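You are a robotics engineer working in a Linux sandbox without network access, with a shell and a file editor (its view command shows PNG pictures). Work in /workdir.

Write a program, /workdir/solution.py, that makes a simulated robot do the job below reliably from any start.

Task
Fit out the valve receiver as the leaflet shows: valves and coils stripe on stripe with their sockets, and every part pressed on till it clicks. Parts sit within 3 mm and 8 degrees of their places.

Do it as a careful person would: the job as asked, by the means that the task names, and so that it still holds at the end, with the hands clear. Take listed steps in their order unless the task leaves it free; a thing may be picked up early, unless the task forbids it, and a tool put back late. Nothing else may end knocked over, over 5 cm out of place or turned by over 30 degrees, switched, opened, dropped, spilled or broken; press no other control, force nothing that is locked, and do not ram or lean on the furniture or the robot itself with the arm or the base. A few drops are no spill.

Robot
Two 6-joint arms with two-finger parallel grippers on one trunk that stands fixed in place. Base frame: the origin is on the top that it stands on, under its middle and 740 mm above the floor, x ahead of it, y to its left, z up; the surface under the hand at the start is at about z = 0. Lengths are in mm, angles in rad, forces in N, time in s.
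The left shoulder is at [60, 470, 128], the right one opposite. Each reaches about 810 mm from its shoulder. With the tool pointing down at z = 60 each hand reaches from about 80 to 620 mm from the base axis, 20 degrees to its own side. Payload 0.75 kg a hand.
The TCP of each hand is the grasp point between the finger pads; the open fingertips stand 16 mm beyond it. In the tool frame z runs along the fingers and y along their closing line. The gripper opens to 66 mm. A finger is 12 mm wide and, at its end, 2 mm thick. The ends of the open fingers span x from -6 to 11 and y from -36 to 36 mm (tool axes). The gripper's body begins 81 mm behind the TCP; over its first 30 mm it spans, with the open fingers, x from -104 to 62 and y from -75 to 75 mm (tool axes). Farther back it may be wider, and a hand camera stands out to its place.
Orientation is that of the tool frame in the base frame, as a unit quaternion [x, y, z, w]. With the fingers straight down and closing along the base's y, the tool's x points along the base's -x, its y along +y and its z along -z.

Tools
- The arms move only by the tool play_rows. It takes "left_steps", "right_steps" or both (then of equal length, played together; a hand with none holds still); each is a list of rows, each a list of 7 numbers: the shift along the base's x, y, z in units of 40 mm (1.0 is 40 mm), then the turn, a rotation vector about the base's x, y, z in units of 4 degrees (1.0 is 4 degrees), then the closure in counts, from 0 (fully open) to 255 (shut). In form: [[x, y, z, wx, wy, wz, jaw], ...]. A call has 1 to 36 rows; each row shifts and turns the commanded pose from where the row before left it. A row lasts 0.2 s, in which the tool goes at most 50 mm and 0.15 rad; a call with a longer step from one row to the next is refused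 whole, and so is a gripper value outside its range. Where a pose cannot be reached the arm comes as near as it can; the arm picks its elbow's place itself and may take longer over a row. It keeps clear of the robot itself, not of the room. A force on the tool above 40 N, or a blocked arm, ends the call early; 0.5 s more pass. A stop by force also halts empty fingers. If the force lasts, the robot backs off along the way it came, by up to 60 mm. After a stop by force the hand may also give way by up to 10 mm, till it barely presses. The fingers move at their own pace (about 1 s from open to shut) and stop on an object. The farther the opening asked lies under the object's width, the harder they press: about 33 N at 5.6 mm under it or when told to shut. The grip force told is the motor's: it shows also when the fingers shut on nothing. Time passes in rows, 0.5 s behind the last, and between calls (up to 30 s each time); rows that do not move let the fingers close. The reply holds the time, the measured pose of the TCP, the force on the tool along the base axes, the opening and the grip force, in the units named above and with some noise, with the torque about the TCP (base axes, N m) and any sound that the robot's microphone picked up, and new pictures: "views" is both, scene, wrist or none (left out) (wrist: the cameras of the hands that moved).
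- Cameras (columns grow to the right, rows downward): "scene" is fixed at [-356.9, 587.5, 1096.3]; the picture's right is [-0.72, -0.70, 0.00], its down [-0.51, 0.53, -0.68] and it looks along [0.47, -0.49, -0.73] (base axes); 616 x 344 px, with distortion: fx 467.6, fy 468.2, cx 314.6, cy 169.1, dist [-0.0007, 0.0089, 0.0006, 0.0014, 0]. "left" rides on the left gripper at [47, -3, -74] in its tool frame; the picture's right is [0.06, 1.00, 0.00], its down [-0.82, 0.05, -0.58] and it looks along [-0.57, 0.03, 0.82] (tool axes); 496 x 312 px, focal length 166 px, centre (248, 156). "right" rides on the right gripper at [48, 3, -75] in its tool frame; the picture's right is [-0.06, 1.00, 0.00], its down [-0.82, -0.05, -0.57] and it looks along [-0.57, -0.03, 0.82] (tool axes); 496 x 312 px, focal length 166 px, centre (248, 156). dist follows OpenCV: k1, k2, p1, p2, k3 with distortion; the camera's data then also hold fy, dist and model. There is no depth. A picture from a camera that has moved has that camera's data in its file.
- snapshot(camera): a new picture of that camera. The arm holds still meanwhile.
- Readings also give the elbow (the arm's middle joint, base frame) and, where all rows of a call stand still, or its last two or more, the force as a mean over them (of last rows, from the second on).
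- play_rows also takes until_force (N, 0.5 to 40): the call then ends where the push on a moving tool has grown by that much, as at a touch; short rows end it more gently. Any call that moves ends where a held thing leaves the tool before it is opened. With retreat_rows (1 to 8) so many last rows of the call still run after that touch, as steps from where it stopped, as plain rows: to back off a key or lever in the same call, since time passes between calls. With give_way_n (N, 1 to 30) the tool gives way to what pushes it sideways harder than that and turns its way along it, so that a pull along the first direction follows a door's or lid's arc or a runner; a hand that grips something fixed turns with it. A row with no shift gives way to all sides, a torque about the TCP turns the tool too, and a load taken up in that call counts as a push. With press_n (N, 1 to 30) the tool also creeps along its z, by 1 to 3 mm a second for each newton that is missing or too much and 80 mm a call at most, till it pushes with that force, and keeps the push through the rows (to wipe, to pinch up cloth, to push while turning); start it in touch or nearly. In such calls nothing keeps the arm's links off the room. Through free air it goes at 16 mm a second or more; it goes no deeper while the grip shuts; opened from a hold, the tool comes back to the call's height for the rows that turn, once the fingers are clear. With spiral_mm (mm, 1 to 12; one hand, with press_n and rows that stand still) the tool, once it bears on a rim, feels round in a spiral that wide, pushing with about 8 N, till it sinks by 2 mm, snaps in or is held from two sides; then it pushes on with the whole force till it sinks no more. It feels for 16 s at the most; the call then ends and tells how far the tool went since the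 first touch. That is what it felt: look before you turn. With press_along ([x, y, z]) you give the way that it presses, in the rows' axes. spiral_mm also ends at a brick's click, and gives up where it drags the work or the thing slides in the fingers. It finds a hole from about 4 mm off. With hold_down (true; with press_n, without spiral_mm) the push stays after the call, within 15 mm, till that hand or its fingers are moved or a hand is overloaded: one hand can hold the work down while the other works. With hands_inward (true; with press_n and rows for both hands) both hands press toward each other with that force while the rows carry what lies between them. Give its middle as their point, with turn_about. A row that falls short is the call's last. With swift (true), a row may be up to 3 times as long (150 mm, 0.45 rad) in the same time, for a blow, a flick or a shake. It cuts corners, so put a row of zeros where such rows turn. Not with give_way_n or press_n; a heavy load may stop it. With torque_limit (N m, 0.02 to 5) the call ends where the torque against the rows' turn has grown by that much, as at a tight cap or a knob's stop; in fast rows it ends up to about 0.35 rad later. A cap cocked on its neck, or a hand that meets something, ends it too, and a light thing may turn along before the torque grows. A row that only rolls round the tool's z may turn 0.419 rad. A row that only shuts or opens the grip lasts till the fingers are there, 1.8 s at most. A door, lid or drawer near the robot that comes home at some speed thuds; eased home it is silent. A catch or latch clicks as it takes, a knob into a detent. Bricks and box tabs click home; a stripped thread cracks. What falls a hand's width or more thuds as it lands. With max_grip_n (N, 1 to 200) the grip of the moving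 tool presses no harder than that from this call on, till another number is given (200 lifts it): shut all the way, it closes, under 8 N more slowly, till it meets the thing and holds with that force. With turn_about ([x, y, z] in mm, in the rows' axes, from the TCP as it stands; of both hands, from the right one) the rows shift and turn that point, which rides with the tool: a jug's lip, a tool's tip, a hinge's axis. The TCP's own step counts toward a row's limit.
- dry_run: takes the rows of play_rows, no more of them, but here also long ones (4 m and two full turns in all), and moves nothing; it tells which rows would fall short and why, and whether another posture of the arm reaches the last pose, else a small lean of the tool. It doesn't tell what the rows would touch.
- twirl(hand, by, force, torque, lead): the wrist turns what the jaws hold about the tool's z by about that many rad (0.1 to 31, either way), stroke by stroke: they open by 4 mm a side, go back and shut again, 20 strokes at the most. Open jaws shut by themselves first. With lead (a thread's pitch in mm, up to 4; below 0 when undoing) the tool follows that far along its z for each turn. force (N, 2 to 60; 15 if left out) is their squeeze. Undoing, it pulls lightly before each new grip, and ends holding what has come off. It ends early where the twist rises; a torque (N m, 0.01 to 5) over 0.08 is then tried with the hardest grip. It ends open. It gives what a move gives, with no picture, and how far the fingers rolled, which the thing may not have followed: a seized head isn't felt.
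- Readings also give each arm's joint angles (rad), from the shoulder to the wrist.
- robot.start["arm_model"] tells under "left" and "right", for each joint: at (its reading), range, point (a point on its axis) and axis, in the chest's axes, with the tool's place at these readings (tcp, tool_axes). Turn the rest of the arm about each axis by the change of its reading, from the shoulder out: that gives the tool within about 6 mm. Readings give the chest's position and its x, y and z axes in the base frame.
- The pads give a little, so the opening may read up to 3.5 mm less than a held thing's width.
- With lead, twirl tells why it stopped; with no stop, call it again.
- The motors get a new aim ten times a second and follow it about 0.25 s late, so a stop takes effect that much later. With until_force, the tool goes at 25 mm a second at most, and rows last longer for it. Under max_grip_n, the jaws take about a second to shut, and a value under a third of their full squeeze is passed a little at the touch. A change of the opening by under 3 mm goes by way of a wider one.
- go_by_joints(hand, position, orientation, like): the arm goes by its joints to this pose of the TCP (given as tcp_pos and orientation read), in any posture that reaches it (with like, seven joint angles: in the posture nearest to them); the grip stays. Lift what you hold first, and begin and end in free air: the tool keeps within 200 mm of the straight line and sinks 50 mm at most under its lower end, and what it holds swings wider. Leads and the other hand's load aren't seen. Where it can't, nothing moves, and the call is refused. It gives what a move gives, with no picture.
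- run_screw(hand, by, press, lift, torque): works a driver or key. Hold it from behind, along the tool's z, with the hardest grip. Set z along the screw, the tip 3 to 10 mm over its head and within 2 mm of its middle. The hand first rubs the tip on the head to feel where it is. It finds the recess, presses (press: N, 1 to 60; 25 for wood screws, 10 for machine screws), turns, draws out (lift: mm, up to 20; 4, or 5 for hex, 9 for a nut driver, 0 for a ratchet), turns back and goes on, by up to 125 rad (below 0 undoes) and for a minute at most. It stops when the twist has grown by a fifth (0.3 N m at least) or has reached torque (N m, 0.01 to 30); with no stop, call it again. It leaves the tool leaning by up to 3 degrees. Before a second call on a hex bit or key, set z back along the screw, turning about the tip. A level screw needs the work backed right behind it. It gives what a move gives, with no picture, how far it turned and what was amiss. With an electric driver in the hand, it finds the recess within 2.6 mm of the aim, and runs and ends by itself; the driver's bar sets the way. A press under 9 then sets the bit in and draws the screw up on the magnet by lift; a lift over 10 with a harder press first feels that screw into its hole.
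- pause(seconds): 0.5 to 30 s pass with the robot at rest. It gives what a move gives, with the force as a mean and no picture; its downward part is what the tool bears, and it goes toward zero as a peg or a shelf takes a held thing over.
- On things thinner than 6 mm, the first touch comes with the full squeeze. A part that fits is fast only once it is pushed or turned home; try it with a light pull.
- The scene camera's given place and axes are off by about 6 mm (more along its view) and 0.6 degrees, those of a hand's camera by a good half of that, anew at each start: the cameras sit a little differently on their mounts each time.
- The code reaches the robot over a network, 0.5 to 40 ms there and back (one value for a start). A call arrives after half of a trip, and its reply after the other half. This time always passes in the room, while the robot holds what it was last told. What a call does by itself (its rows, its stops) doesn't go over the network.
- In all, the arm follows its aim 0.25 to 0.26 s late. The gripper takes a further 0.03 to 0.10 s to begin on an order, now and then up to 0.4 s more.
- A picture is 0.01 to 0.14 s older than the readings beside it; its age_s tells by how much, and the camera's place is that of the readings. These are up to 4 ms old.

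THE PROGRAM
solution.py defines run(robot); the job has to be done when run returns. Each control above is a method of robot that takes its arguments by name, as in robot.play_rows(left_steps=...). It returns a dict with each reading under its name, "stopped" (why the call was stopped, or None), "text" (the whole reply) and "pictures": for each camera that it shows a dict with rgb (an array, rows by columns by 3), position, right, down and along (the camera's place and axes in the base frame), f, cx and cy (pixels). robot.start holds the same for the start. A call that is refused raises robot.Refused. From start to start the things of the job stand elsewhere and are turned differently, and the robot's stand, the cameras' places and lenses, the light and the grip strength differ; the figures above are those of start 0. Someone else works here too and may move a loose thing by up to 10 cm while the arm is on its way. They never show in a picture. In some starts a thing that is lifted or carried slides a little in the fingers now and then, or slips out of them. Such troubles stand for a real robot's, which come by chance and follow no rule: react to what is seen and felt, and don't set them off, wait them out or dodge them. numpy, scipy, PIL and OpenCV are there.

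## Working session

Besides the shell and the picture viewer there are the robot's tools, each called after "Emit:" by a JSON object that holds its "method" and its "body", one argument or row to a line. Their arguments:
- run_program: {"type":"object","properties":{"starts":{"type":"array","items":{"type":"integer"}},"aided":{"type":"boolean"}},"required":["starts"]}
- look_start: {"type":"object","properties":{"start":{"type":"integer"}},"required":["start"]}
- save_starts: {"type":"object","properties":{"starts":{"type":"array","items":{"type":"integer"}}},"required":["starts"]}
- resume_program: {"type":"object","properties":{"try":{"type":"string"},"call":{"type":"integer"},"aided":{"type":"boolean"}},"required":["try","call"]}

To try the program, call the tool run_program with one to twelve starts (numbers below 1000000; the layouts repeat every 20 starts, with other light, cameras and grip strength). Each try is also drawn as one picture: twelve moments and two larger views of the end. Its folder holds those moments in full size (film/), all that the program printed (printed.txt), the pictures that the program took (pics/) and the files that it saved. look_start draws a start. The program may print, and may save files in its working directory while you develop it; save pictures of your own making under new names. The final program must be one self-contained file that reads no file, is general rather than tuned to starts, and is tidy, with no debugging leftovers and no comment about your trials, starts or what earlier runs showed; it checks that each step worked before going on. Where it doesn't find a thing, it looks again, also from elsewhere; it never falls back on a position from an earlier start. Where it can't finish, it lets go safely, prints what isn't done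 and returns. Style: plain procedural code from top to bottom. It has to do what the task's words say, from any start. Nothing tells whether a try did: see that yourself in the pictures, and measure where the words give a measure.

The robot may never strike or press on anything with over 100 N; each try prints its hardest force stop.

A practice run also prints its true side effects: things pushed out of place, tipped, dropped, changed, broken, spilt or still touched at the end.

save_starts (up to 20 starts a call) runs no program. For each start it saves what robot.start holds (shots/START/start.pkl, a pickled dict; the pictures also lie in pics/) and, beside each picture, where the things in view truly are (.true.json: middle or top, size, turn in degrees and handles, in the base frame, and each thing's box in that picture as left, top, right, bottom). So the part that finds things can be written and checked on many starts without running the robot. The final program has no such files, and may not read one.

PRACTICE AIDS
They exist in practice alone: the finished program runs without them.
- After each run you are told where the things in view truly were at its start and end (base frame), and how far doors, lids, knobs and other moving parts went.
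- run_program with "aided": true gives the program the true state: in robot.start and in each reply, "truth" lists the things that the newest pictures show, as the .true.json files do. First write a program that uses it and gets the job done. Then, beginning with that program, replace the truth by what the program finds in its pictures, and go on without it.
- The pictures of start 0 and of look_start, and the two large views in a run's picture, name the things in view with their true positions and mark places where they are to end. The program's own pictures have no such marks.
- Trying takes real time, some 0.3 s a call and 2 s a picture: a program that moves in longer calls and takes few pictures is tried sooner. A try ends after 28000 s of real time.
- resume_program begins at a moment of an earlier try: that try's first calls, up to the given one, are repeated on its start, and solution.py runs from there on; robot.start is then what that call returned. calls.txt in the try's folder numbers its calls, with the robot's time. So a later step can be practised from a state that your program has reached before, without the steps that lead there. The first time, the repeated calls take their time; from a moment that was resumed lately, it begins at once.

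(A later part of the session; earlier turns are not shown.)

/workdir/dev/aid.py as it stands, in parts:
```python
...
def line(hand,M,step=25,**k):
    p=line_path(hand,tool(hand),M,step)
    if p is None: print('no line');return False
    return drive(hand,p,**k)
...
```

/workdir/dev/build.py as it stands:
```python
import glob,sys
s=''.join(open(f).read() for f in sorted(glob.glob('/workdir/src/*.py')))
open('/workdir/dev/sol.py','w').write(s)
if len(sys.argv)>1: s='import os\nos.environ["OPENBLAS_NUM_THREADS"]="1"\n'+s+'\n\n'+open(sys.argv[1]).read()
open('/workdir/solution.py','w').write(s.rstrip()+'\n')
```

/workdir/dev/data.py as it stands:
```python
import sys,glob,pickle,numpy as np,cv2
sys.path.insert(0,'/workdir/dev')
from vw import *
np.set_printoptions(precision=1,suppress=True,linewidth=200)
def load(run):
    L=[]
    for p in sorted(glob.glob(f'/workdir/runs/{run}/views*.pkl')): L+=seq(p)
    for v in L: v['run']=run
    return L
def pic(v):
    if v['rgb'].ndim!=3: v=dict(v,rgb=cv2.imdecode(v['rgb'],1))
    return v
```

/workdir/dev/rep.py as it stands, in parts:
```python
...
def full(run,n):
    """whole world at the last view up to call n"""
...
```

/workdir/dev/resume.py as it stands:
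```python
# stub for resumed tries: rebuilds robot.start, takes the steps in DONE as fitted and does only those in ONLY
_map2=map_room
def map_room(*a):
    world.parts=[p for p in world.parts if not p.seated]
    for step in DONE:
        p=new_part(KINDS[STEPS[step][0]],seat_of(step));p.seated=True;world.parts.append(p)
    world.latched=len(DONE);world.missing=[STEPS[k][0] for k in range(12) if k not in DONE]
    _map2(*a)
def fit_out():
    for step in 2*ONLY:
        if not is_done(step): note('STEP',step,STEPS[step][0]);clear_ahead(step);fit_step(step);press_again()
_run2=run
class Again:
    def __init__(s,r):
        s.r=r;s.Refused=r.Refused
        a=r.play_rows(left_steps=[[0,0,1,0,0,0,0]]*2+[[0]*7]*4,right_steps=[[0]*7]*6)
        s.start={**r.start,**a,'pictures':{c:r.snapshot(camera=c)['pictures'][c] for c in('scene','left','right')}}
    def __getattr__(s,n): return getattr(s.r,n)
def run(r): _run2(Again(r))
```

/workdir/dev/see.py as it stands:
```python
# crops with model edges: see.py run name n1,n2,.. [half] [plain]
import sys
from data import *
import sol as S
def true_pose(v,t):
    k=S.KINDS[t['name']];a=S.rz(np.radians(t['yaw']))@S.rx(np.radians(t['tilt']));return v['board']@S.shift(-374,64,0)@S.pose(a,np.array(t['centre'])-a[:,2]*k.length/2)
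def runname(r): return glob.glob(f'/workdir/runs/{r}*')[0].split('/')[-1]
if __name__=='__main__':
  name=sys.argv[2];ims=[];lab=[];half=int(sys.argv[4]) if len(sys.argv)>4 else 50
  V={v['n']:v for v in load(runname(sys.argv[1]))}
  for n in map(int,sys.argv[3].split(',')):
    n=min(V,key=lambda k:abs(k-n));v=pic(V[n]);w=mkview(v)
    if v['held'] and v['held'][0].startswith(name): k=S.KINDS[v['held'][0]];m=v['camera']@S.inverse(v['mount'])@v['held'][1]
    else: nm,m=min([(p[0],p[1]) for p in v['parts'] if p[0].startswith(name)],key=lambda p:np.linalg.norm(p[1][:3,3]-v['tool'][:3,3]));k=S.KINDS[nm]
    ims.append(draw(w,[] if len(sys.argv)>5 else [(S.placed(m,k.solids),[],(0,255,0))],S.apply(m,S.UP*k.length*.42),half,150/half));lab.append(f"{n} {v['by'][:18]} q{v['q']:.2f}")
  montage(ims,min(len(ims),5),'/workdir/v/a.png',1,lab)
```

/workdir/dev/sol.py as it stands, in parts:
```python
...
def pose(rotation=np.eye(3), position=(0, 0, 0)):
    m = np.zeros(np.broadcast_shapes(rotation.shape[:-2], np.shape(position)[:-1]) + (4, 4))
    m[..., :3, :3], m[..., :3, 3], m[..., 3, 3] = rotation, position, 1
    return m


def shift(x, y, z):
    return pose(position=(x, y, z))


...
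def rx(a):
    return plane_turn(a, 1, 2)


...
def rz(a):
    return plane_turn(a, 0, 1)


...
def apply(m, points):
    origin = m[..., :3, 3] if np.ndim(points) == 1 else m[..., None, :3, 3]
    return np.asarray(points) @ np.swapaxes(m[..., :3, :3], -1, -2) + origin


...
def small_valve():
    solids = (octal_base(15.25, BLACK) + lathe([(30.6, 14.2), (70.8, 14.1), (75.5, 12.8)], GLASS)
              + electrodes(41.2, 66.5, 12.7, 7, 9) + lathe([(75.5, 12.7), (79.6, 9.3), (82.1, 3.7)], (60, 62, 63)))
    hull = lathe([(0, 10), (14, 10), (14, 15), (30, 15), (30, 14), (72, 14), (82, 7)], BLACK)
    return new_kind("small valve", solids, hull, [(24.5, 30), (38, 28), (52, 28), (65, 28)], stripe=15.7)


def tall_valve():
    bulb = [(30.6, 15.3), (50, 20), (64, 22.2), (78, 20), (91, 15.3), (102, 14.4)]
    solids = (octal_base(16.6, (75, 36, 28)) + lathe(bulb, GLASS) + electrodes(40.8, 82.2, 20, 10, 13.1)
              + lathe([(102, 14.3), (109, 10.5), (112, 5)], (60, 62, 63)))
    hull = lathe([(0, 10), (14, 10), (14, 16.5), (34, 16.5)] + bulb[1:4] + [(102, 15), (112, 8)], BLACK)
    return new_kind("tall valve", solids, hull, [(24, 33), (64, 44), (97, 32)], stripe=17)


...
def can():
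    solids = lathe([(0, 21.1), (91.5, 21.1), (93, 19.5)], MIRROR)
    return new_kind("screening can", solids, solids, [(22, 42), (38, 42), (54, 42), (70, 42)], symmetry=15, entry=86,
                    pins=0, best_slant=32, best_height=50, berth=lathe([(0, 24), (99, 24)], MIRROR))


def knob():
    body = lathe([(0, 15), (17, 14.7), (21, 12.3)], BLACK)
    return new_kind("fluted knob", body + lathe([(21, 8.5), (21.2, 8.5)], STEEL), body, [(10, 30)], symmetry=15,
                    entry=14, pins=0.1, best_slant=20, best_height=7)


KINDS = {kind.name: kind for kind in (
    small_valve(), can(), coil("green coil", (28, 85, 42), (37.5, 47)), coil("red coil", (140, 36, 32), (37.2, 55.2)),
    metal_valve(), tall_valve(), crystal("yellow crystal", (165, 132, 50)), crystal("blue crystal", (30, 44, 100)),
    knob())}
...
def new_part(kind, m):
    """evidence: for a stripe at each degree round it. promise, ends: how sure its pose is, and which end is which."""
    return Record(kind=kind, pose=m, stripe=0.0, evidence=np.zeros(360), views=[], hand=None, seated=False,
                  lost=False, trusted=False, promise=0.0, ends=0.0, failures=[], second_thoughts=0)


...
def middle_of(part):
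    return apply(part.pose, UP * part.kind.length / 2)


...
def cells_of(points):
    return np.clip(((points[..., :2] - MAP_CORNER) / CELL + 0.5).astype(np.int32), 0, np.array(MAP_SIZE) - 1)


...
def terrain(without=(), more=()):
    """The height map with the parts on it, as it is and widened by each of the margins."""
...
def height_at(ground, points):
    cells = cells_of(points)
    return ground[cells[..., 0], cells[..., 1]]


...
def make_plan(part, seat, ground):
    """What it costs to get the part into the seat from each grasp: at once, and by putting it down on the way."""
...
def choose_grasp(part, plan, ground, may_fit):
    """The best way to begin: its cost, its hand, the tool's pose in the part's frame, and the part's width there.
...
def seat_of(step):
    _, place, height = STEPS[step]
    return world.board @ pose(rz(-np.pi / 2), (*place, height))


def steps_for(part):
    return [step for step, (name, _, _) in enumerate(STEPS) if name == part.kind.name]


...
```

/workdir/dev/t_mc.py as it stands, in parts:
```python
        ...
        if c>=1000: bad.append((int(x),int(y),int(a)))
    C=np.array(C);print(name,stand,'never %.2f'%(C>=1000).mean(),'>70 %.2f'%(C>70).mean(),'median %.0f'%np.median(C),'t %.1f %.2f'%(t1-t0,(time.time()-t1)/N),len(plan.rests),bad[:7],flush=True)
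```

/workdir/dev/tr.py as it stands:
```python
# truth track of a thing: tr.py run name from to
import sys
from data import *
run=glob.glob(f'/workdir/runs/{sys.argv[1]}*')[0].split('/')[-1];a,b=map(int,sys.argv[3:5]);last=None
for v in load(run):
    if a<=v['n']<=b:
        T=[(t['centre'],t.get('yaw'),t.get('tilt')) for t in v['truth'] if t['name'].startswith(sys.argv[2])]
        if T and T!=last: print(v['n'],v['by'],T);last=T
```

```bash
cd /workdir/dev; cat rep.py | head -70; cat dbg.py | head -80; ls ../runs | tail -30 | tr '\n' ' '
```

```text
# restore the program's state from a logged view
from see import *
cv2.setNumThreads(1)
def restore(v,against=False):
    v=pic(v);w=S.world;w.board=v['board'];w.receiver=S.placed(w.board,S.receiver_solids());w.parts=[];w.fixtures=[]
    hand=S.Record(side=v['side'],held=None,grip=np.eye(4))
    for name,m,stripe,seated,held in v['parts']:
        p=S.new_part(S.KINDS[name],m);p.stripe=stripe;p.seated=seated;p.ends=1;w.parts.append(p)
        if held: p.hand=hand;hand.held=p;hand.grip=v['held'][1]
    view=mkview(v);view.quality=v['q']
    if against: S.set_against(view)
    return hand,view
def TRUE(v): return S.shift(374,-64,0)@S.inverse(v['board'])
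def error(v,kind,m):
    """true minus estimated: centre, tilt, yaw"""
    m=TRUE(v)@m;c=S.apply(m,S.UP*kind.length/2);T=[t for t in v['truth'] if t['name']==kind.name]
    if not T: return None
    t=min(T,key=lambda t:np.linalg.norm(c-t['centre']))
    return np.array(t['centre'])-c,t['tilt'],np.degrees(np.arccos(m[2,2].clip(-1,1))),t['yaw'],np.degrees(np.arctan2(m[1,0],m[0,0]))
def runs(pattern): return [p.split('/')[-1] for p in sorted(glob.glob(f'/workdir/runs/{pattern}*'))]
def desc(M): return '(%d,%d,%d h%d l%d r%d)'%(*M[:3,3],np.degrees(np.arctan2(-M[0,1],M[1,1])),np.degrees(np.arctan2(-M[2,0],-M[2,2])),np.degrees(np.arcsin(M[2,1])))
def full(run,n):
    """whole world at the last view up to call n"""
    run=runname(run);V=[v for v in load(run) if v['n']<=n];hand,view=restore(V[-1]);w=S.world
    w.heights=np.load(f'/workdir/runs/{run}/heights.npy').astype(np.float32);w.hands={}
    R=[];f=open(f'/workdir/runs/{run}/replies.pkl','rb');w.reading={}
    while 1:
        try:r=pickle.load(f)
        except EOFError:break
        if r[0]<=n: w.reading.update(r[4])
    for side in ('left','right'):
        v=[v for v in V if v['side']==side][-1]
        w.hands[side]=S.Record(side=side,errors=v['errors'],held=hand.held if side==hand.side else None,grip=hand.grip if side==hand.side else np.eye(4),jaw=0,slack=np.zeros(6),idle=0,mount=v['mount'])
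    for p in w.parts:
        if p.hand: p.hand=w.hands[hand.side]
    return w
def named(name): return [p for p in S.world.parts if p.kind.name.startswith(name)]
import pickle
np.set_printoptions(precision=1,suppress=True,linewidth=200)
import pickle,time,os,sys,traceback
np.set_printoptions(precision=1,suppress=True,linewidth=200)
cv2.setNumThreads(1)
OUT=open('notes.txt','w');CALLS=open('replies.pkl','wb');LIMIT=1050
def desc(M): return '(%d,%d,%d h%d l%d r%d)'%(*M[:3,3],np.degrees(np.arctan2(-M[0,1],M[1,1])),np.degrees(np.arctan2(-M[2,0],-M[2,2])),np.degrees(np.arcsin(M[2,1])))
def fmt(w):
    if isinstance(w,np.ndarray): return desc(w) if w.shape==(4,4) else '['+' '.join(('%.2f' if abs(np.linalg.norm(w)-1)<1e-6 else '%.1f')%x for x in w)+']'
    if isinstance(w,(float,np.floating)): return '%.2f'%w
    if isinstance(w,(list,tuple)): return '['+' '.join(fmt(x) for x in w if not (isinstance(x,str) and x==''))+']'
    return str(w)
def note(*w): print('%d %.0f'%(robot.n,world.reading['time']),*map(fmt,w),file=OUT,flush=True)
class Log:
    def __init__(s,r): s.r=r;s.start=r.start;s.Refused=r.Refused;s.n=0
    def __getattr__(s,n):
        def f(**k):
            if s.n>LIMIT: raise RuntimeError('call limit')
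            r=getattr(s.r,n)(**k);s.n+=1
            pickle.dump((s.n,n,sys._getframe(1).f_back.f_back.f_code.co_name,{a:np.float32(b) for a,b in k.items() if a not in('camera','hand')},{a:b for a,b in r.items() if a not in('pictures','text','truth')}),CALLS);CALLS.flush()
            if r.get('stopped') or r.get('heard'): note('!!',n,r.get('stopped'),r.get('heard'))
            return r
        return f
def TRUE(): return shift(374,-64,0)@inverse(world.board)
_look=look;NV=[0]
def look(hand):
    v=_look(hand);v.truth=world.reading.get('truth') or [];v.n=robot.n;k=hand.held
    d=dict(n=robot.n,rgb=cv2.imencode('.png',v.image.astype(np.uint8))[1],board=world.board,camera=v.camera,q=v.quality,side=hand.side,mount=v.mount,width=opening(hand),joints=v.joints,errors=hand.errors,truth=v.truth,tool=tool(hand),by=sys._getframe(1).f_code.co_name+'/'+sys._getframe(2).f_code.co_name,
           held=k and (k.kind.name,hand.grip,k.stripe),parts=[(p.kind.name,p.pose,p.stripe,p.seated,bool(p.hand)) for p in world.parts])
    with open('views%d.pkl'%(NV[0]//100),'ab') as f: pickle.dump(d,f)
    NV[0]+=1
    if k:
        c=apply(TRUE()@tool(hand)@hand.grip,UP*k.kind.length/2);T=[t for t in v.truth if t['name']==k.kind.name]
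        if T: t=min(T,key=lambda t:np.linalg.norm(c-t['centre']));note('   true held',np.array(t['centre'])-c,t['yaw'],t['tilt'])
    return v
_run=run
def run(r):
    t0=time.time()
    try: _run(Log(r))
    except Exception: traceback.print_exc(file=OUT);print(traceback.format_exc()[-400:])
    note('END');print('real %.0f cpu %.0f calls %d views %d seated %d'%(time.time()-t0,time.process_time(),robot.n,NV[0],sum(p.seated for p in world.parts)))
_map=map_room
def map_room(*a):
    _map(*a);np.save('heights.npy',world.heights.astype(np.float16))
038_start502 038_start504 038_start505 038_start506 038_start508 038_start511 039_start509 039_start512 039_start513 039_start514 039_start517 039_start519 039_start523 039_start535 040_start600 040_start601 040_start602 040_start603 040_start604 040_start605 040_start606 040_start619 041_start607 041_start608 041_start609 041_start610 041_start611 041_start612 041_start613 041_start614 
```

```bash
cd /workdir; python3 dev/build.py >/dev/null; cd dev; cat > t_zone.py <<'E'
# dead zones: where a lone part cannot be taken; plotted
from rep import *
import time
w=full('039_start514',63);w.parts=[];gr=S.terrain();rng=np.random.default_rng(0);N=int(sys.argv[1]);B=w.board@S.shift(-374,64,0)
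cases=[('fluted knob',1),('blue crystal',0),('small valve',0),('tall valve',0),('screening can',1),('red coil',1)]
cases=[cases[int(i)] for i in sys.argv[2]];ims=[]
for name,stand in cases:
    kind=S.KINDS[name];part=S.new_part(kind,np.eye(4));plan=S.make_plan(part,S.seat_of(S.steps_for(part)[-1]),gr);t1=time.time();C=[]
    im=cv2.cvtColor(np.uint8(np.clip(gr[...,0]*1.5+40,0,255)),cv2.COLOR_GRAY2BGR)
    while len(C)<N:
        x,y,a=rng.uniform(60,620),rng.uniform(-450,300),rng.uniform(0,360)
        z=float(S.height_at(gr,S.apply(B,[x,y,0]))[0])
        if z>10: continue
        m=S.pose(S.rz(np.radians(a)),(x,y,z)) if stand else S.pose(S.rz(np.radians(a))@S.rx(np.pi/2),(x,y,z+kind.lying))@S.shift(0,0,-kind.length/2)
        part.pose=B@m;P=S.apply(part.pose,kind.points)
        if (S.height_at(gr,P)[:,1]>z+9.5).any() or (S.height_at(gr,P)[:,0]>P[:,2]+2).any(): continue
        c=S.choose_grasp(part,plan,gr,True).cost;C.append(c)
        u=S.cells_of(S.middle_of(part))[::-1];col=(0,0,255) if c>=1000 else (0,160,255) if c>70 else (0,255,255) if c>45 else (0,200,0)
        cv2.circle(im,tuple(map(int,u)),2,col,-1)
        if not stand: cv2.line(im,*[tuple(map(int,S.cells_of(S.apply(part.pose,S.UP*h))[::-1])) for h in (0,kind.length)],col,1)
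    C=np.array(C);print(name,stand,'never %.3f'%(C>=1000).mean(),'>70 %.3f'%(C>70).mean(),'median %.0f'%np.median(C),'t %.2f'%((time.time()-t1)/N),flush=True)
    im=np.ascontiguousarray(im[70:420,100:540][::-1,::-1]);cv2.putText(im,name,(2,12),0,.5,(255,255,0),1);cv2.imwrite(f'/workdir/v/z_{name[:4]}{stand}.png',im)
E
(python3 t_zone.py 500 024 > /tmp/z1.txt 2>&1 &) ; python3 t_zone.py 500 135 2>&1 | tail; sleep 20; cat /tmp/z1.txt | tail; python3 - <<'E'
import cv2,glob,numpy as np
I=[cv2.imread(f) for f in sorted(glob.glob('/workdir/v/z_*.png'))];I+=[0*I[0]]*(-len(I)%3)
cv2.imwrite('/workdir/v/a.png',np.vstack([np.hstack(I[i:i+3]) for i in range(0,len(I),3)]))
E
```

```text
blue crystal 0 never 0.010 >70 0.010 median 11 t 0.14
tall valve 0 never 0.000 >70 0.000 median 15 t 0.06
red coil 1 never 0.000 >70 0.000 median 3 t 0.04
fluted knob 1 never 0.014 >70 0.014 median 2 t 0.02
small valve 0 never 0.000 >70 0.000 median 15 t 0.12
screening can 1 never 0.000 >70 0.000 median 1 t 0.05
```

View /workdir/v/a.png

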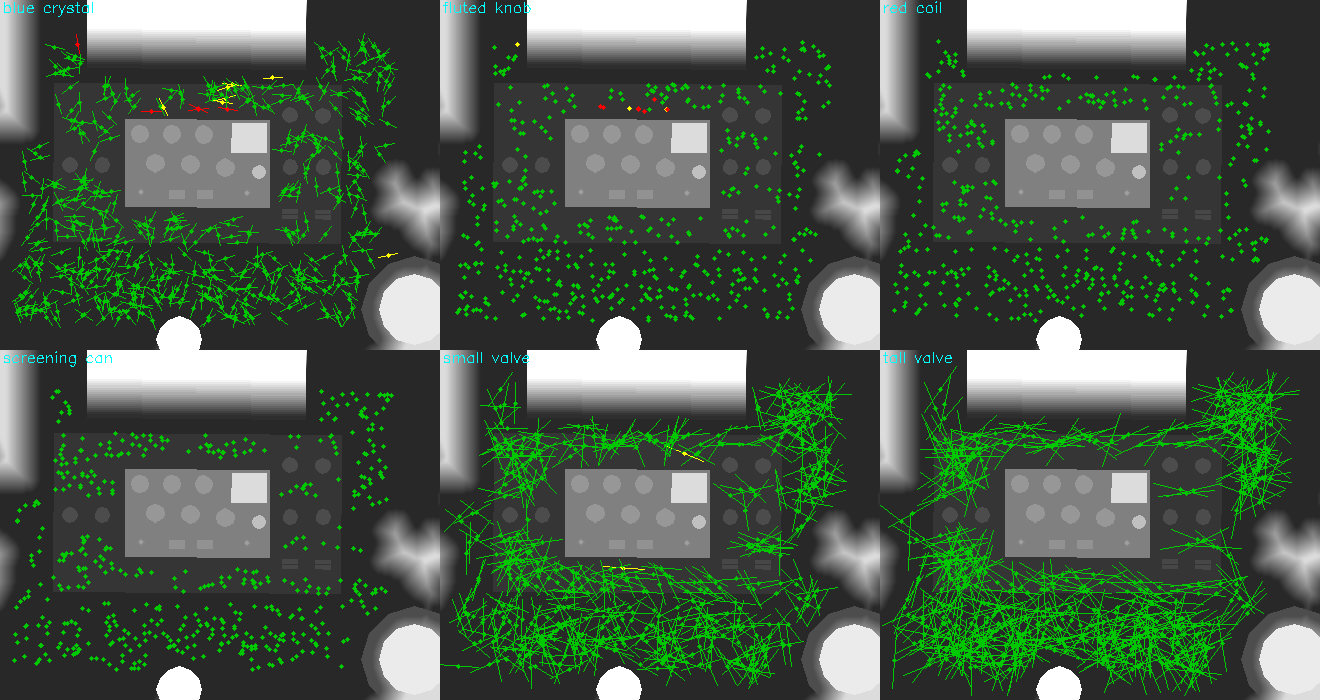

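```bash
cd /workdir; cat dev/res.sh; echo -----; cat dev/ed.py; echo ----; cat dev/odd.py | head -40; grep -l "drag" runs/0[23]*/notes.txt | tr '\n' ' '; grep -h "drag" runs/0[23]*/notes.txt | head -30
```

```text
#!/bin/bash
# res.sh "DONE list" "ONLY list" [extra python]
cd /workdir; (cat dev/dbg.py; echo "DONE=$1;ONLY=$2;LIMIT=${4:-260}"; cat dev/resume.py; echo "$3") > /tmp/res.py; python3 dev/build.py /tmp/res.py
-----
def sub(path,old,new):
    path='/workdir/'+path;s=open(path).read();assert s.count(old)==1,(path,old,s.count(old));open(path,'w').write(s.replace(old,new))
def between(path,a,b,new):
    path='/workdir/'+path;s=open(path).read();i=s.index(a);j=s.index(b,i+1) if b else len(s);open(path,'w').write(s[:i]+new+s[j:])
----
# only the irregular lines of a batch: odd.py 024
import sys,glob,subprocess,re
for r in sorted(glob.glob(f'/workdir/runs/{sys.argv[1]}*')):
    r=r.split('/')[-1];L=subprocess.run(['python3','nv.py',r],capture_output=True,text=True).stdout.split('\n');print(r,len(L),L[0][:110])
    for l in L[1:]:
        bad=re.search(r'LOST|again|drag|NOT|NOROUTE|SHORT|!!|make|rr|O.*O|\|.*\||\^\^\^|sssssss| g\.[0-3]',l) or ' o' in l and '|' not in l or 'FIT' in l and 'left[' not in l or re.search(r' (\d+)[lr]:',l) and int(re.search(r' (\d+)[lr]:',l)[1])>50
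        if bad: print('  ',l[:170])
runs/022_start52/notes.txt runs/023_start58/notes.txt runs/023_start59/notes.txt runs/023_start69/notes.txt runs/036_start415/notes.txt runs/036_start416/notes.txt runs/038_start506/notes.txt runs/039_start512/notes.txt runs/039_start519/notes.txt 142 351 drag [32.0 0.0 0.0] -2.90
163 403 drag [-8.3 -30.9 0.0] -0.75
197 484 drag [32.0 0.0 0.0] -1.20
218 529 drag [-16.0 27.7 0.0] -0.82
598 1159 drag [32.0 0.0 0.0] -1.53
620 1203 drag [32.0 0.0 0.0] -0.96
656 1288 drag [-0.0 -32.0 0.0] -1.62
466 843 drag [-0.0 -32.0 0.0] None
479 877 drag [-0.0 -32.0 0.0] None
492 914 drag [-0.0 -32.0 0.0] None
504 949 drag [-0.0 -32.0 0.0] None
574 1074 drag [-0.0 -32.0 0.0] None
587 1107 drag [-0.0 -32.0 0.0] None
600 1146 drag [-0.0 -32.0 0.0] None
613 1183 drag [-0.0 -32.0 0.0] None
626 1222 drag [-0.0 -32.0 0.0] None
404 771 drag [8.3 -30.9 0.0] 1.59
426 815 drag [8.3 -30.9 0.0] 1.19
450 867 drag [8.3 -30.9 0.0] 0.86
472 913 drag [8.3 -30.9 0.0] 1.63
642 1183 drag [-0.0 -32.0 0.0] 1.07
664 1231 drag [-0.0 -32.0 0.0] 0.92
687 1279 drag [-0.0 -32.0 0.0] 0.93
715 1334 drag [-0.0 -32.0 0.0] 1.63
750 1398 drag [-0.0 -32.0 0.0] 2.14
531 971 drag [-27.7 16.0 0.0] -6.76
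501 958 drag [30.9 -8.3 0.0] None
525 1015 drag [-30.9 -8.3 0.0] -0.96
550 1085 drag [-32.0 0.0 0.0] None
572 1150 drag [-32.0 0.0 0.0] None
```

```bash
cd /workdir; cat dev/resume.py; cd dev; for r in 03[6-9]; do :; done; python3 odd.py 03[789] 2>&1 | cut -c1-150 | head -90
```

```text
# stub for resumed tries: rebuilds robot.start, takes the steps in DONE as fitted and does only those in ONLY
_map2=map_room
def map_room(*a):
    world.parts=[p for p in world.parts if not p.seated]
    for step in DONE:
        p=new_part(KINDS[STEPS[step][0]],seat_of(step));p.seated=True;world.parts.append(p)
    world.latched=len(DONE);world.missing=[STEPS[k][0] for k in range(12) if k not in DONE]
    _map2(*a)
def fit_out():
    for step in 2*ONLY:
        if not is_done(step): note('STEP',step,STEPS[step][0]);clear_ahead(step);fit_step(step);press_again()
_run2=run
class Again:
    def __init__(s,r):
        s.r=r;s.Refused=r.Refused
        a=r.play_rows(left_steps=[[0,0,1,0,0,0,0]]*2+[[0]*7]*4,right_steps=[[0]*7]*6)
        s.start={**r.start,**a,'pictures':{c:r.snapshot(camera=c)['pictures'][c] for c in('scene','left','right')}}
    def __getattr__(s,n): return getattr(s.r,n)
def run(r): _run2(Again(r))
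037_start503 26  P50(0.75 0.68 0.72 0.65 0.65 0.60 0.57 0.43 0.71 0.55 0.70 0.54) P70(0.68 0.66 0.61 0.83 0.68) #0
   239 red coi 17r: . . o65ssl shut-0^^^^^^^^^ g |263 ring21 g slllll down
   275 LOST red coil [375.0 -272.0 51.0] P286(0.75)
   436 yellow  19r: . . o44ssll shut-0^^ g |449 FIT5 BOARD g ssll!pO . left[-6.3 0.3 0.8] #9
   516 fluted  10l: .51 . o62sssl shut-1^^ g |529 FIT5 g sslrrrpppO!pO .32 left[0.0 0.0 0.0]
037_start507 30  P49(0.94 0.86 0.85 0.83 0.85 0.76 0.74 0.61 0.91 0.91 0.89 0.72) P55(0.78) #early10
   327 tall va 7r: . . o66ssll shut-3^
   341 LOST tall valve [360.4 -316.3 56.0] P353(0.76)
   408 black m 9r: . . o44ssll shut-2^ g |420 FIT10 g g |423 ring12 g sllll down
   461 yellow  31r: . . o62sss shut+1^ !!stopped in row 6 (right hand): the held thing l
   474 LOST yellow crystal [474.9 -328.9 2.6] P485(0.80)
   511 blue cr 4r: . . o52ssl shut-0^ g |522 FIT3 g ssllrr!rO . left[1.4 -0.2 -0.6] #10
037_start510 33  P50(0.90 0.88 0.84 0.83 0.81 0.79 0.77 0.64 0.91 0.77 0.77 0.69) #early10
   296 red coi 11l: . .49 o65ssll shut-1^ g |309 FIT10 g sllllppppO!O . left[3.0 0.7 -2.3] #5
037_start515 27  P49(0.87 0.87 0.87 0.87 0.85 0.82 0.76 0.76 0.88 0.80 0.83 0.81) #0
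   476 LOST fluted knob [201.4 217.6 10.5] P487(0.80)
037_start516 39  P49(0.90 0.78 0.78 0.75 0.72 0.72 0.71 0.68 0.83 0.76 0.72 0.50) P56(0.77 0.53) P62(0.65) #0
   90 small v 3l: . . o62ssl shut-0^ g |101 FIT1 g sllrrr g ssllll!lO . left[-0.8 -0.2 0.1] #1
   142 small v 14r: . . o46ssl shut-3^ g |154 FIT11 g g |157 ring13 g sllll down
   260 red coi 49r: . .54 o66ssll shut+4^ g |273 ring22 g.41 slll g.30 ssll g.25  g.29 |288 ring22 g.32 ssllll down
   300 LOST red coil [365.0 -256.0 51.0] P312(0.80) P317(0.83)
   377 LOST red coil [365.3 -321.2 51.0] P388(0.72)
   495 black m 22r: . . o42ssl shut-2^^ g |507 ring18 g sllll g sssll g ssll g |529 lay25 g sll down
   536 black m 11r: . . o33
037_start518 27  P51(0.89 0.87 0.80 0.73 0.73 0.74 0.72 0.70 0.78 0.57 0.66 0.57) P63(0.84 0.72 0.61 0.63) #early10
   284 green c 19r: . . o62ssl shut-1^ g |296 ring16 g.31 ssllll down
   517 fluted  3r: NOROUTE5,13,0 . . o62sslll shut-3^ g |531 FIT1 g sslllpp!pO . left[0.8 -0.0 -0.1]
038_start500 24  P49(0.94 0.79 0.78 0.77 0.72 0.70 0.70 0.63 0.88 0.86 0.67 0.65) P55(0.80) #0
   192 screeni 5l: NOROUTE5,13,13 NOROUTE3,13,13 .50 . o66sll shut-4^ g |204 FIT5 NOROUTE5,13,13 NOROUTE3,13,13 g ssslllllllllll!pO . left[-2.8 0.5 -0
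   410 yellow  9r: . . o52ssll shut-0^ g |422 FIT5 BOARD g ssll!pO .45 left[5.9 1.1 4.3] #9
038_start501 31  P49(0.99 0.82 0.78 0.77 0.70 0.70 0.66 0.63 0.91 0.83 0.84 0.67) #early20
   111 small v 21r: . . o46ssl shut-3^^ g |124 FIT13 g g |127 ring14 g slllll down
   393 tall va 15r: . . o66ssl shut-2^ g.43 |404 FIT9 g g |407 ring14 g slllll down
   444 black m 12r: . . o58sll shut-2^ g |455 ring12 g sslll g sslll g sslll g |478 ring12 g sslll g sslll g ssllll down
   532 LOST yellow crystal [190.6 -315.8 4.8] P543(0.74)
   568 blue cr 2r: NOROUTE5,13,13 NOROUTE3,13,13 . . o52ssl shut-1^ g |580 FIT2 NOROUTE5,13,12 NOROUTE3,13,13 g slll!pO . left[1.4 -0.2 -0.9] #10
038_start502 34  P49(1.00 0.92 0.91 0.89 0.84 0.81 0.78 0.77 0.83 0.78 0.77 0.70) P54(0.88) #early10
   467 yellow  4r: . . o52ssll shut-1^^ g.15 |480 FIT4 g.34 sssllppp!pO . left[0.7 -0.1 0.1] #9
   501 LOST blue crystal [246.7 -91.7 13.8] P515(0.75)
   569 fluted  6l: .48 . o62slll shut-3^ g |581 FIT5 g sssllllrrr g sslllp!pO . left[2.9 -1.4 -2.2]
038_start504 45  P50(0.89 0.83 0.81 0.74 0.73 0.71 0.70 0.64 0.75 0.51 0.68 0.62) P58(0.80 0.68) #early10
   58 black m 22r: . . o51ssl shut-1^^ g |70 ring18 g sllllrrr g sslllrrr g sslllrrr g |102 ring17 g slllll down #0
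   115 LOST small valve [189.5 115.0 22.5] NOROUTE5,8,13 P128(0.73)
   130 small v 13l: . . o46ssl shut-1^ g |141 ring11 NOROUTE5,13,13 g ssllll down
   305 LOST red coil [490.2 -389.2 40.0] P316(0.81)
   318 red coi 14r: .41 .39 o65sll shut-1^ g.35 |329 FIT13 g sllll!pO . left[5.1 0.3 -2.4] #5
   391 tall va 20r: . . o66sll shut+1^ g.19 |402 ring16 g.19  g.19 |405 ring20 g.25  g.26 |408 ring27 g.19  g.19 |411 lay30 g.20 sll down
   420 tall va 16r: .47 .51 o66slll shut-1^ g |432 ring17 g.36 slllll down
038_start505 41  P50(0.87 0.85 0.79 0.76 0.74 0.74 0.66 0.59 0.93 0.68 0.70 0.43) P63(0.61 0.49) P74(0.50) P86(0.53) #0
   341 LOST red coil [480.2 -291.1 51.0] P352(0.63)
   352 red coi 10r: .32 .28 o65ssll shut-1^ g.33 |364 FIT11 g sllll!pO . left[4.8 0.0 -2.6] #5
   379 green c 28r: . . o62ssll shut-2^ g.37 |392 lay27 g sll down
   449 tall va 16r: . . o65ssll shut-1^ g.36 |462 ring15 g.31 sssllll down
   544 black m 4r: . . o65ssl shut-2^ g |555 FIT5 g sslllrrrppppOp!pO . left[-0.5 -0.8 0.1] #8
038_start506 37  P51(0.91 0.87 0.87 0.81 0.77 0.75 0.72 0.72 0.82 0.72 0.72 0.60) P56(0.65) #0
   111 drag [-22.6 22.6 0.0] -1.51
   113 LOST small valve [192.1 6.2 21.6] P127(0.85)
   463 LOST yellow crystal [136.1 -255.7 4.8] P475(0.63)
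038_start508 25  P49(0.88 0.84 0.81 0.77 0.76 0.73 0.72 0.67 0.83 0.78 0.86 0.67) #0
038_start511 30  P52(0.89 0.84 0.82 0.77 0.75 0.75 0.72 0.68 0.86 0.79 0.92 0.57) P60(0.89 0.71) #early10
   86 small v 15l: . . o66ssll shut+1^ g |98 FIT10 g g |101 ring12 g.30 slllrrllll down
   304 LOST red coil [378.6 -361.9 51.0] P316(0.70)
039_start509 37  P49(0.92 0.91 0.87 0.84 0.82 0.80 0.71 0.65 0.86 0.85 0.87 0.69) P54(0.94) #0
   54 small v 14l: . . o65ssl shut+2^ g |65 FIT11 g g |68 ring15 g slllll down
   105 small v 54r: . . o53ssl shut-1^ g |117 lay31 g sll down
   317 LOST red coil [367.3 113.9 51.0] P330(0.58) P335(0.64)
   516 blue cr 13l: . . o27ssll shut-20
   530 blue cr 29l: . . o32ssl shut+0^ g |541 FIT5 g sllllrrr g ssllrrr g sslllrrpppO^
   583 LOST blue crystal [310.6 -46.0 19.4] P597(0.84)
039_start512 41  P52(0.95 0.88 0.85 0.85 0.83 0.79 0.71 0.34 0.89 0.79 0.85 0.72) P63(0.88 0.47) P75(0.85) #early01 #0
   75 small v 24l: . . o35 NOROUTE5,0,13 NOROUTE3,13,13ssll
   88 drag [-8.3 30.9 0.0] 0.87
   90 LOST small valve [163.3 41.0 14.2] P102(0.79)
   108 drag [-8.3 30.9 0.0] 0.42
   110 LOST small valve [162.1 40.8 14.5] P122(0.80)
   122 small v 21l: . . o66ssl shut-0^ g.40 |133 ring13 NOROUTE5,0,13 g.40 ssllll down
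   170 small v 89r: . . o35slll shut-2^^ g |184 lay30 g sll down
   524 blue cr 13r: . . o27sll shut-0^ g |535 FIT4 g ssslllrr!rO . left[1.6 0.0 -0.5] #10
039_start513 28  P49(0.88 0.80 0.79 0.78 0.78 0.75 0.74 0.64 0.75 0.73 0.74 0.72) P54(0.82) #early10
   127 small v 57r: . . o42ssll shut+0^^ g.44 |141 lay29 g.43 slll down
   320 LOST red coil [380.7 136.0 51.0] P331(0.64)
   462 yellow  3r: . . o52ssl shut-1^^ g |474 FIT2 g slllrrr g ssllrrp!pO . left[1.6 -0.0 -0.8] #9
039_start514 26  P49(0.90 0.89 0.76 0.79 0.72 0.69 0.67 0.64 0.71 0.68 0.76 0.62) P56(0.80 0.69) #early10
   74 small v 12l: . . o60ssl shut-1^ g |86 ring11 NOROUTE5,13,13 NOROUTE3,13,13 g ssllll down
   102 small v 5l: . . o62ssl shut-1^
   116 LOST small valve [350.0 216.8 41.0] P127(0.83)
   178 small v 5l: . . o62ssll shut-0^ g |190 FIT6 BOARD g sslllll!pO . left[-0.6 0.8 0.1] #2
   268 red coi 13r: . . o65ssl shut-0^ g |280 FIT13 g sllllpp!p !!None popOp!pO . left[0.9 0.2 -1.4] #5
   376 black m 12r: NOROUTE5,13,12 NOROUTE3,13,13 . . o58sll shut-2^ g |388 ring12 g slllll down
   449 yellow  3r: . . o52sll shut-1^ g |460 FIT2 g slllrrr g ssllrrr g ssllrrr g sslll!pO . left[0.3 0.1 -0.6] #9
```

```bash
cd /workdir/dev; cat > t_drag.py <<'E'
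import pickle,sys,numpy as np,glob
np.set_printoptions(precision=1,suppress=True,linewidth=200)
for run in sys.argv[1:]:
  for d in sorted(glob.glob(f'/workdir/runs/{run}*')):
    f=open(d+'/replies.pkl','rb');R=[]
    while 1:
        try:R.append(pickle.load(f))
        except EOFError:break
    for i,r in enumerate(R):
        if 'press_n' in r[3]:
            h='left' if 'left_steps' in r[3] else 'right';a,b=R[i-1][4],r[4]
            print(d[-12:],r[0],h,'way',r[3][h+'_steps'][:,:3].sum(0)*40,'went',np.subtract(b[h+'_tcp_pos'],a[h+'_tcp_pos']),'at',np.array(a[h+'_tcp_pos']),'F',np.array(a[h+'_ft_force']),np.array(b[h+'_ft_force']),'t%.1f'%(b['time']-a['time']),b.get('stopped'))
E
python3 t_drag.py 039_start512 038_start506 039_start519 036_start41 023_start58| cut -c1-200; python3 tr.py 039_start512 "small valve" 70 130 | head -20
```

```text
039_start512 89 left way [-8.3 30.9  0. ] went [ -8.1  33.  -12.9] at [140.5  35.1  48. ] F [0.1 2.1 8.2] [ 1.7 -6.9 -1. ] t2.5 None
039_start512 109 left way [-8.3 30.9  0. ] went [-2.4 31.5 -2.4] at [138.9  33.6  48.7] F [-0.4  1.4  9.3] [ 3.1 -4.2  6.5] t2.5 None
038_start506 112 right way [-22.6  22.6   0. ] went [-22.7  15.3 -19.3] at [211.   11.   52.9] F [-0.7  1.8  9.5] [-1.8 -7.9  0.9] t2.5 None
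036_start415 526 right way [-30.9  -8.3   0. ] went [-14.   -9.7  12.5] at [ 423.2 -107.6  105. ] F [ 1.7  2.  15.1] [19.1 16.3 12.3] t2.5 None
036_start416 334 right way [ -8.3 -30.9   0. ] went [ -8.5 -33.3  -9.2] at [ 437.1 -224.2   64.9] F [-1.5 -1.6 10.6] [ 4.8  0.9 -0.7] t2.6 None
036_start416 399 right way [ -8.3 -30.9   0. ] went [ -9.7 -30.6 -16.8] at [ 439.  -229.5   63.6] F [-2.9 -4.3 10.6] [2.6 0.6 1.7] t2.6 None
71 look_over/survey [([146.0, 45.0, 15.0], -10.0, 92), ([549.0, -85.0, 15.0], 2.0, 92)]
84 touch_top/drag_out [([147.0, 40.0, 15.0], -13.0, 92), ([549.0, -85.0, 15.0], 2.0, 92)]
92 look_over/survey [([145.0, 45.0, 15.0], -97.0, 92), ([549.0, -85.0, 15.0], 2.0, 92)]
112 look_over/survey [([140.0, 59.0, 15.0], -100.0, 91), ([549.0, -85.0, 15.0], 2.0, 92)]
```

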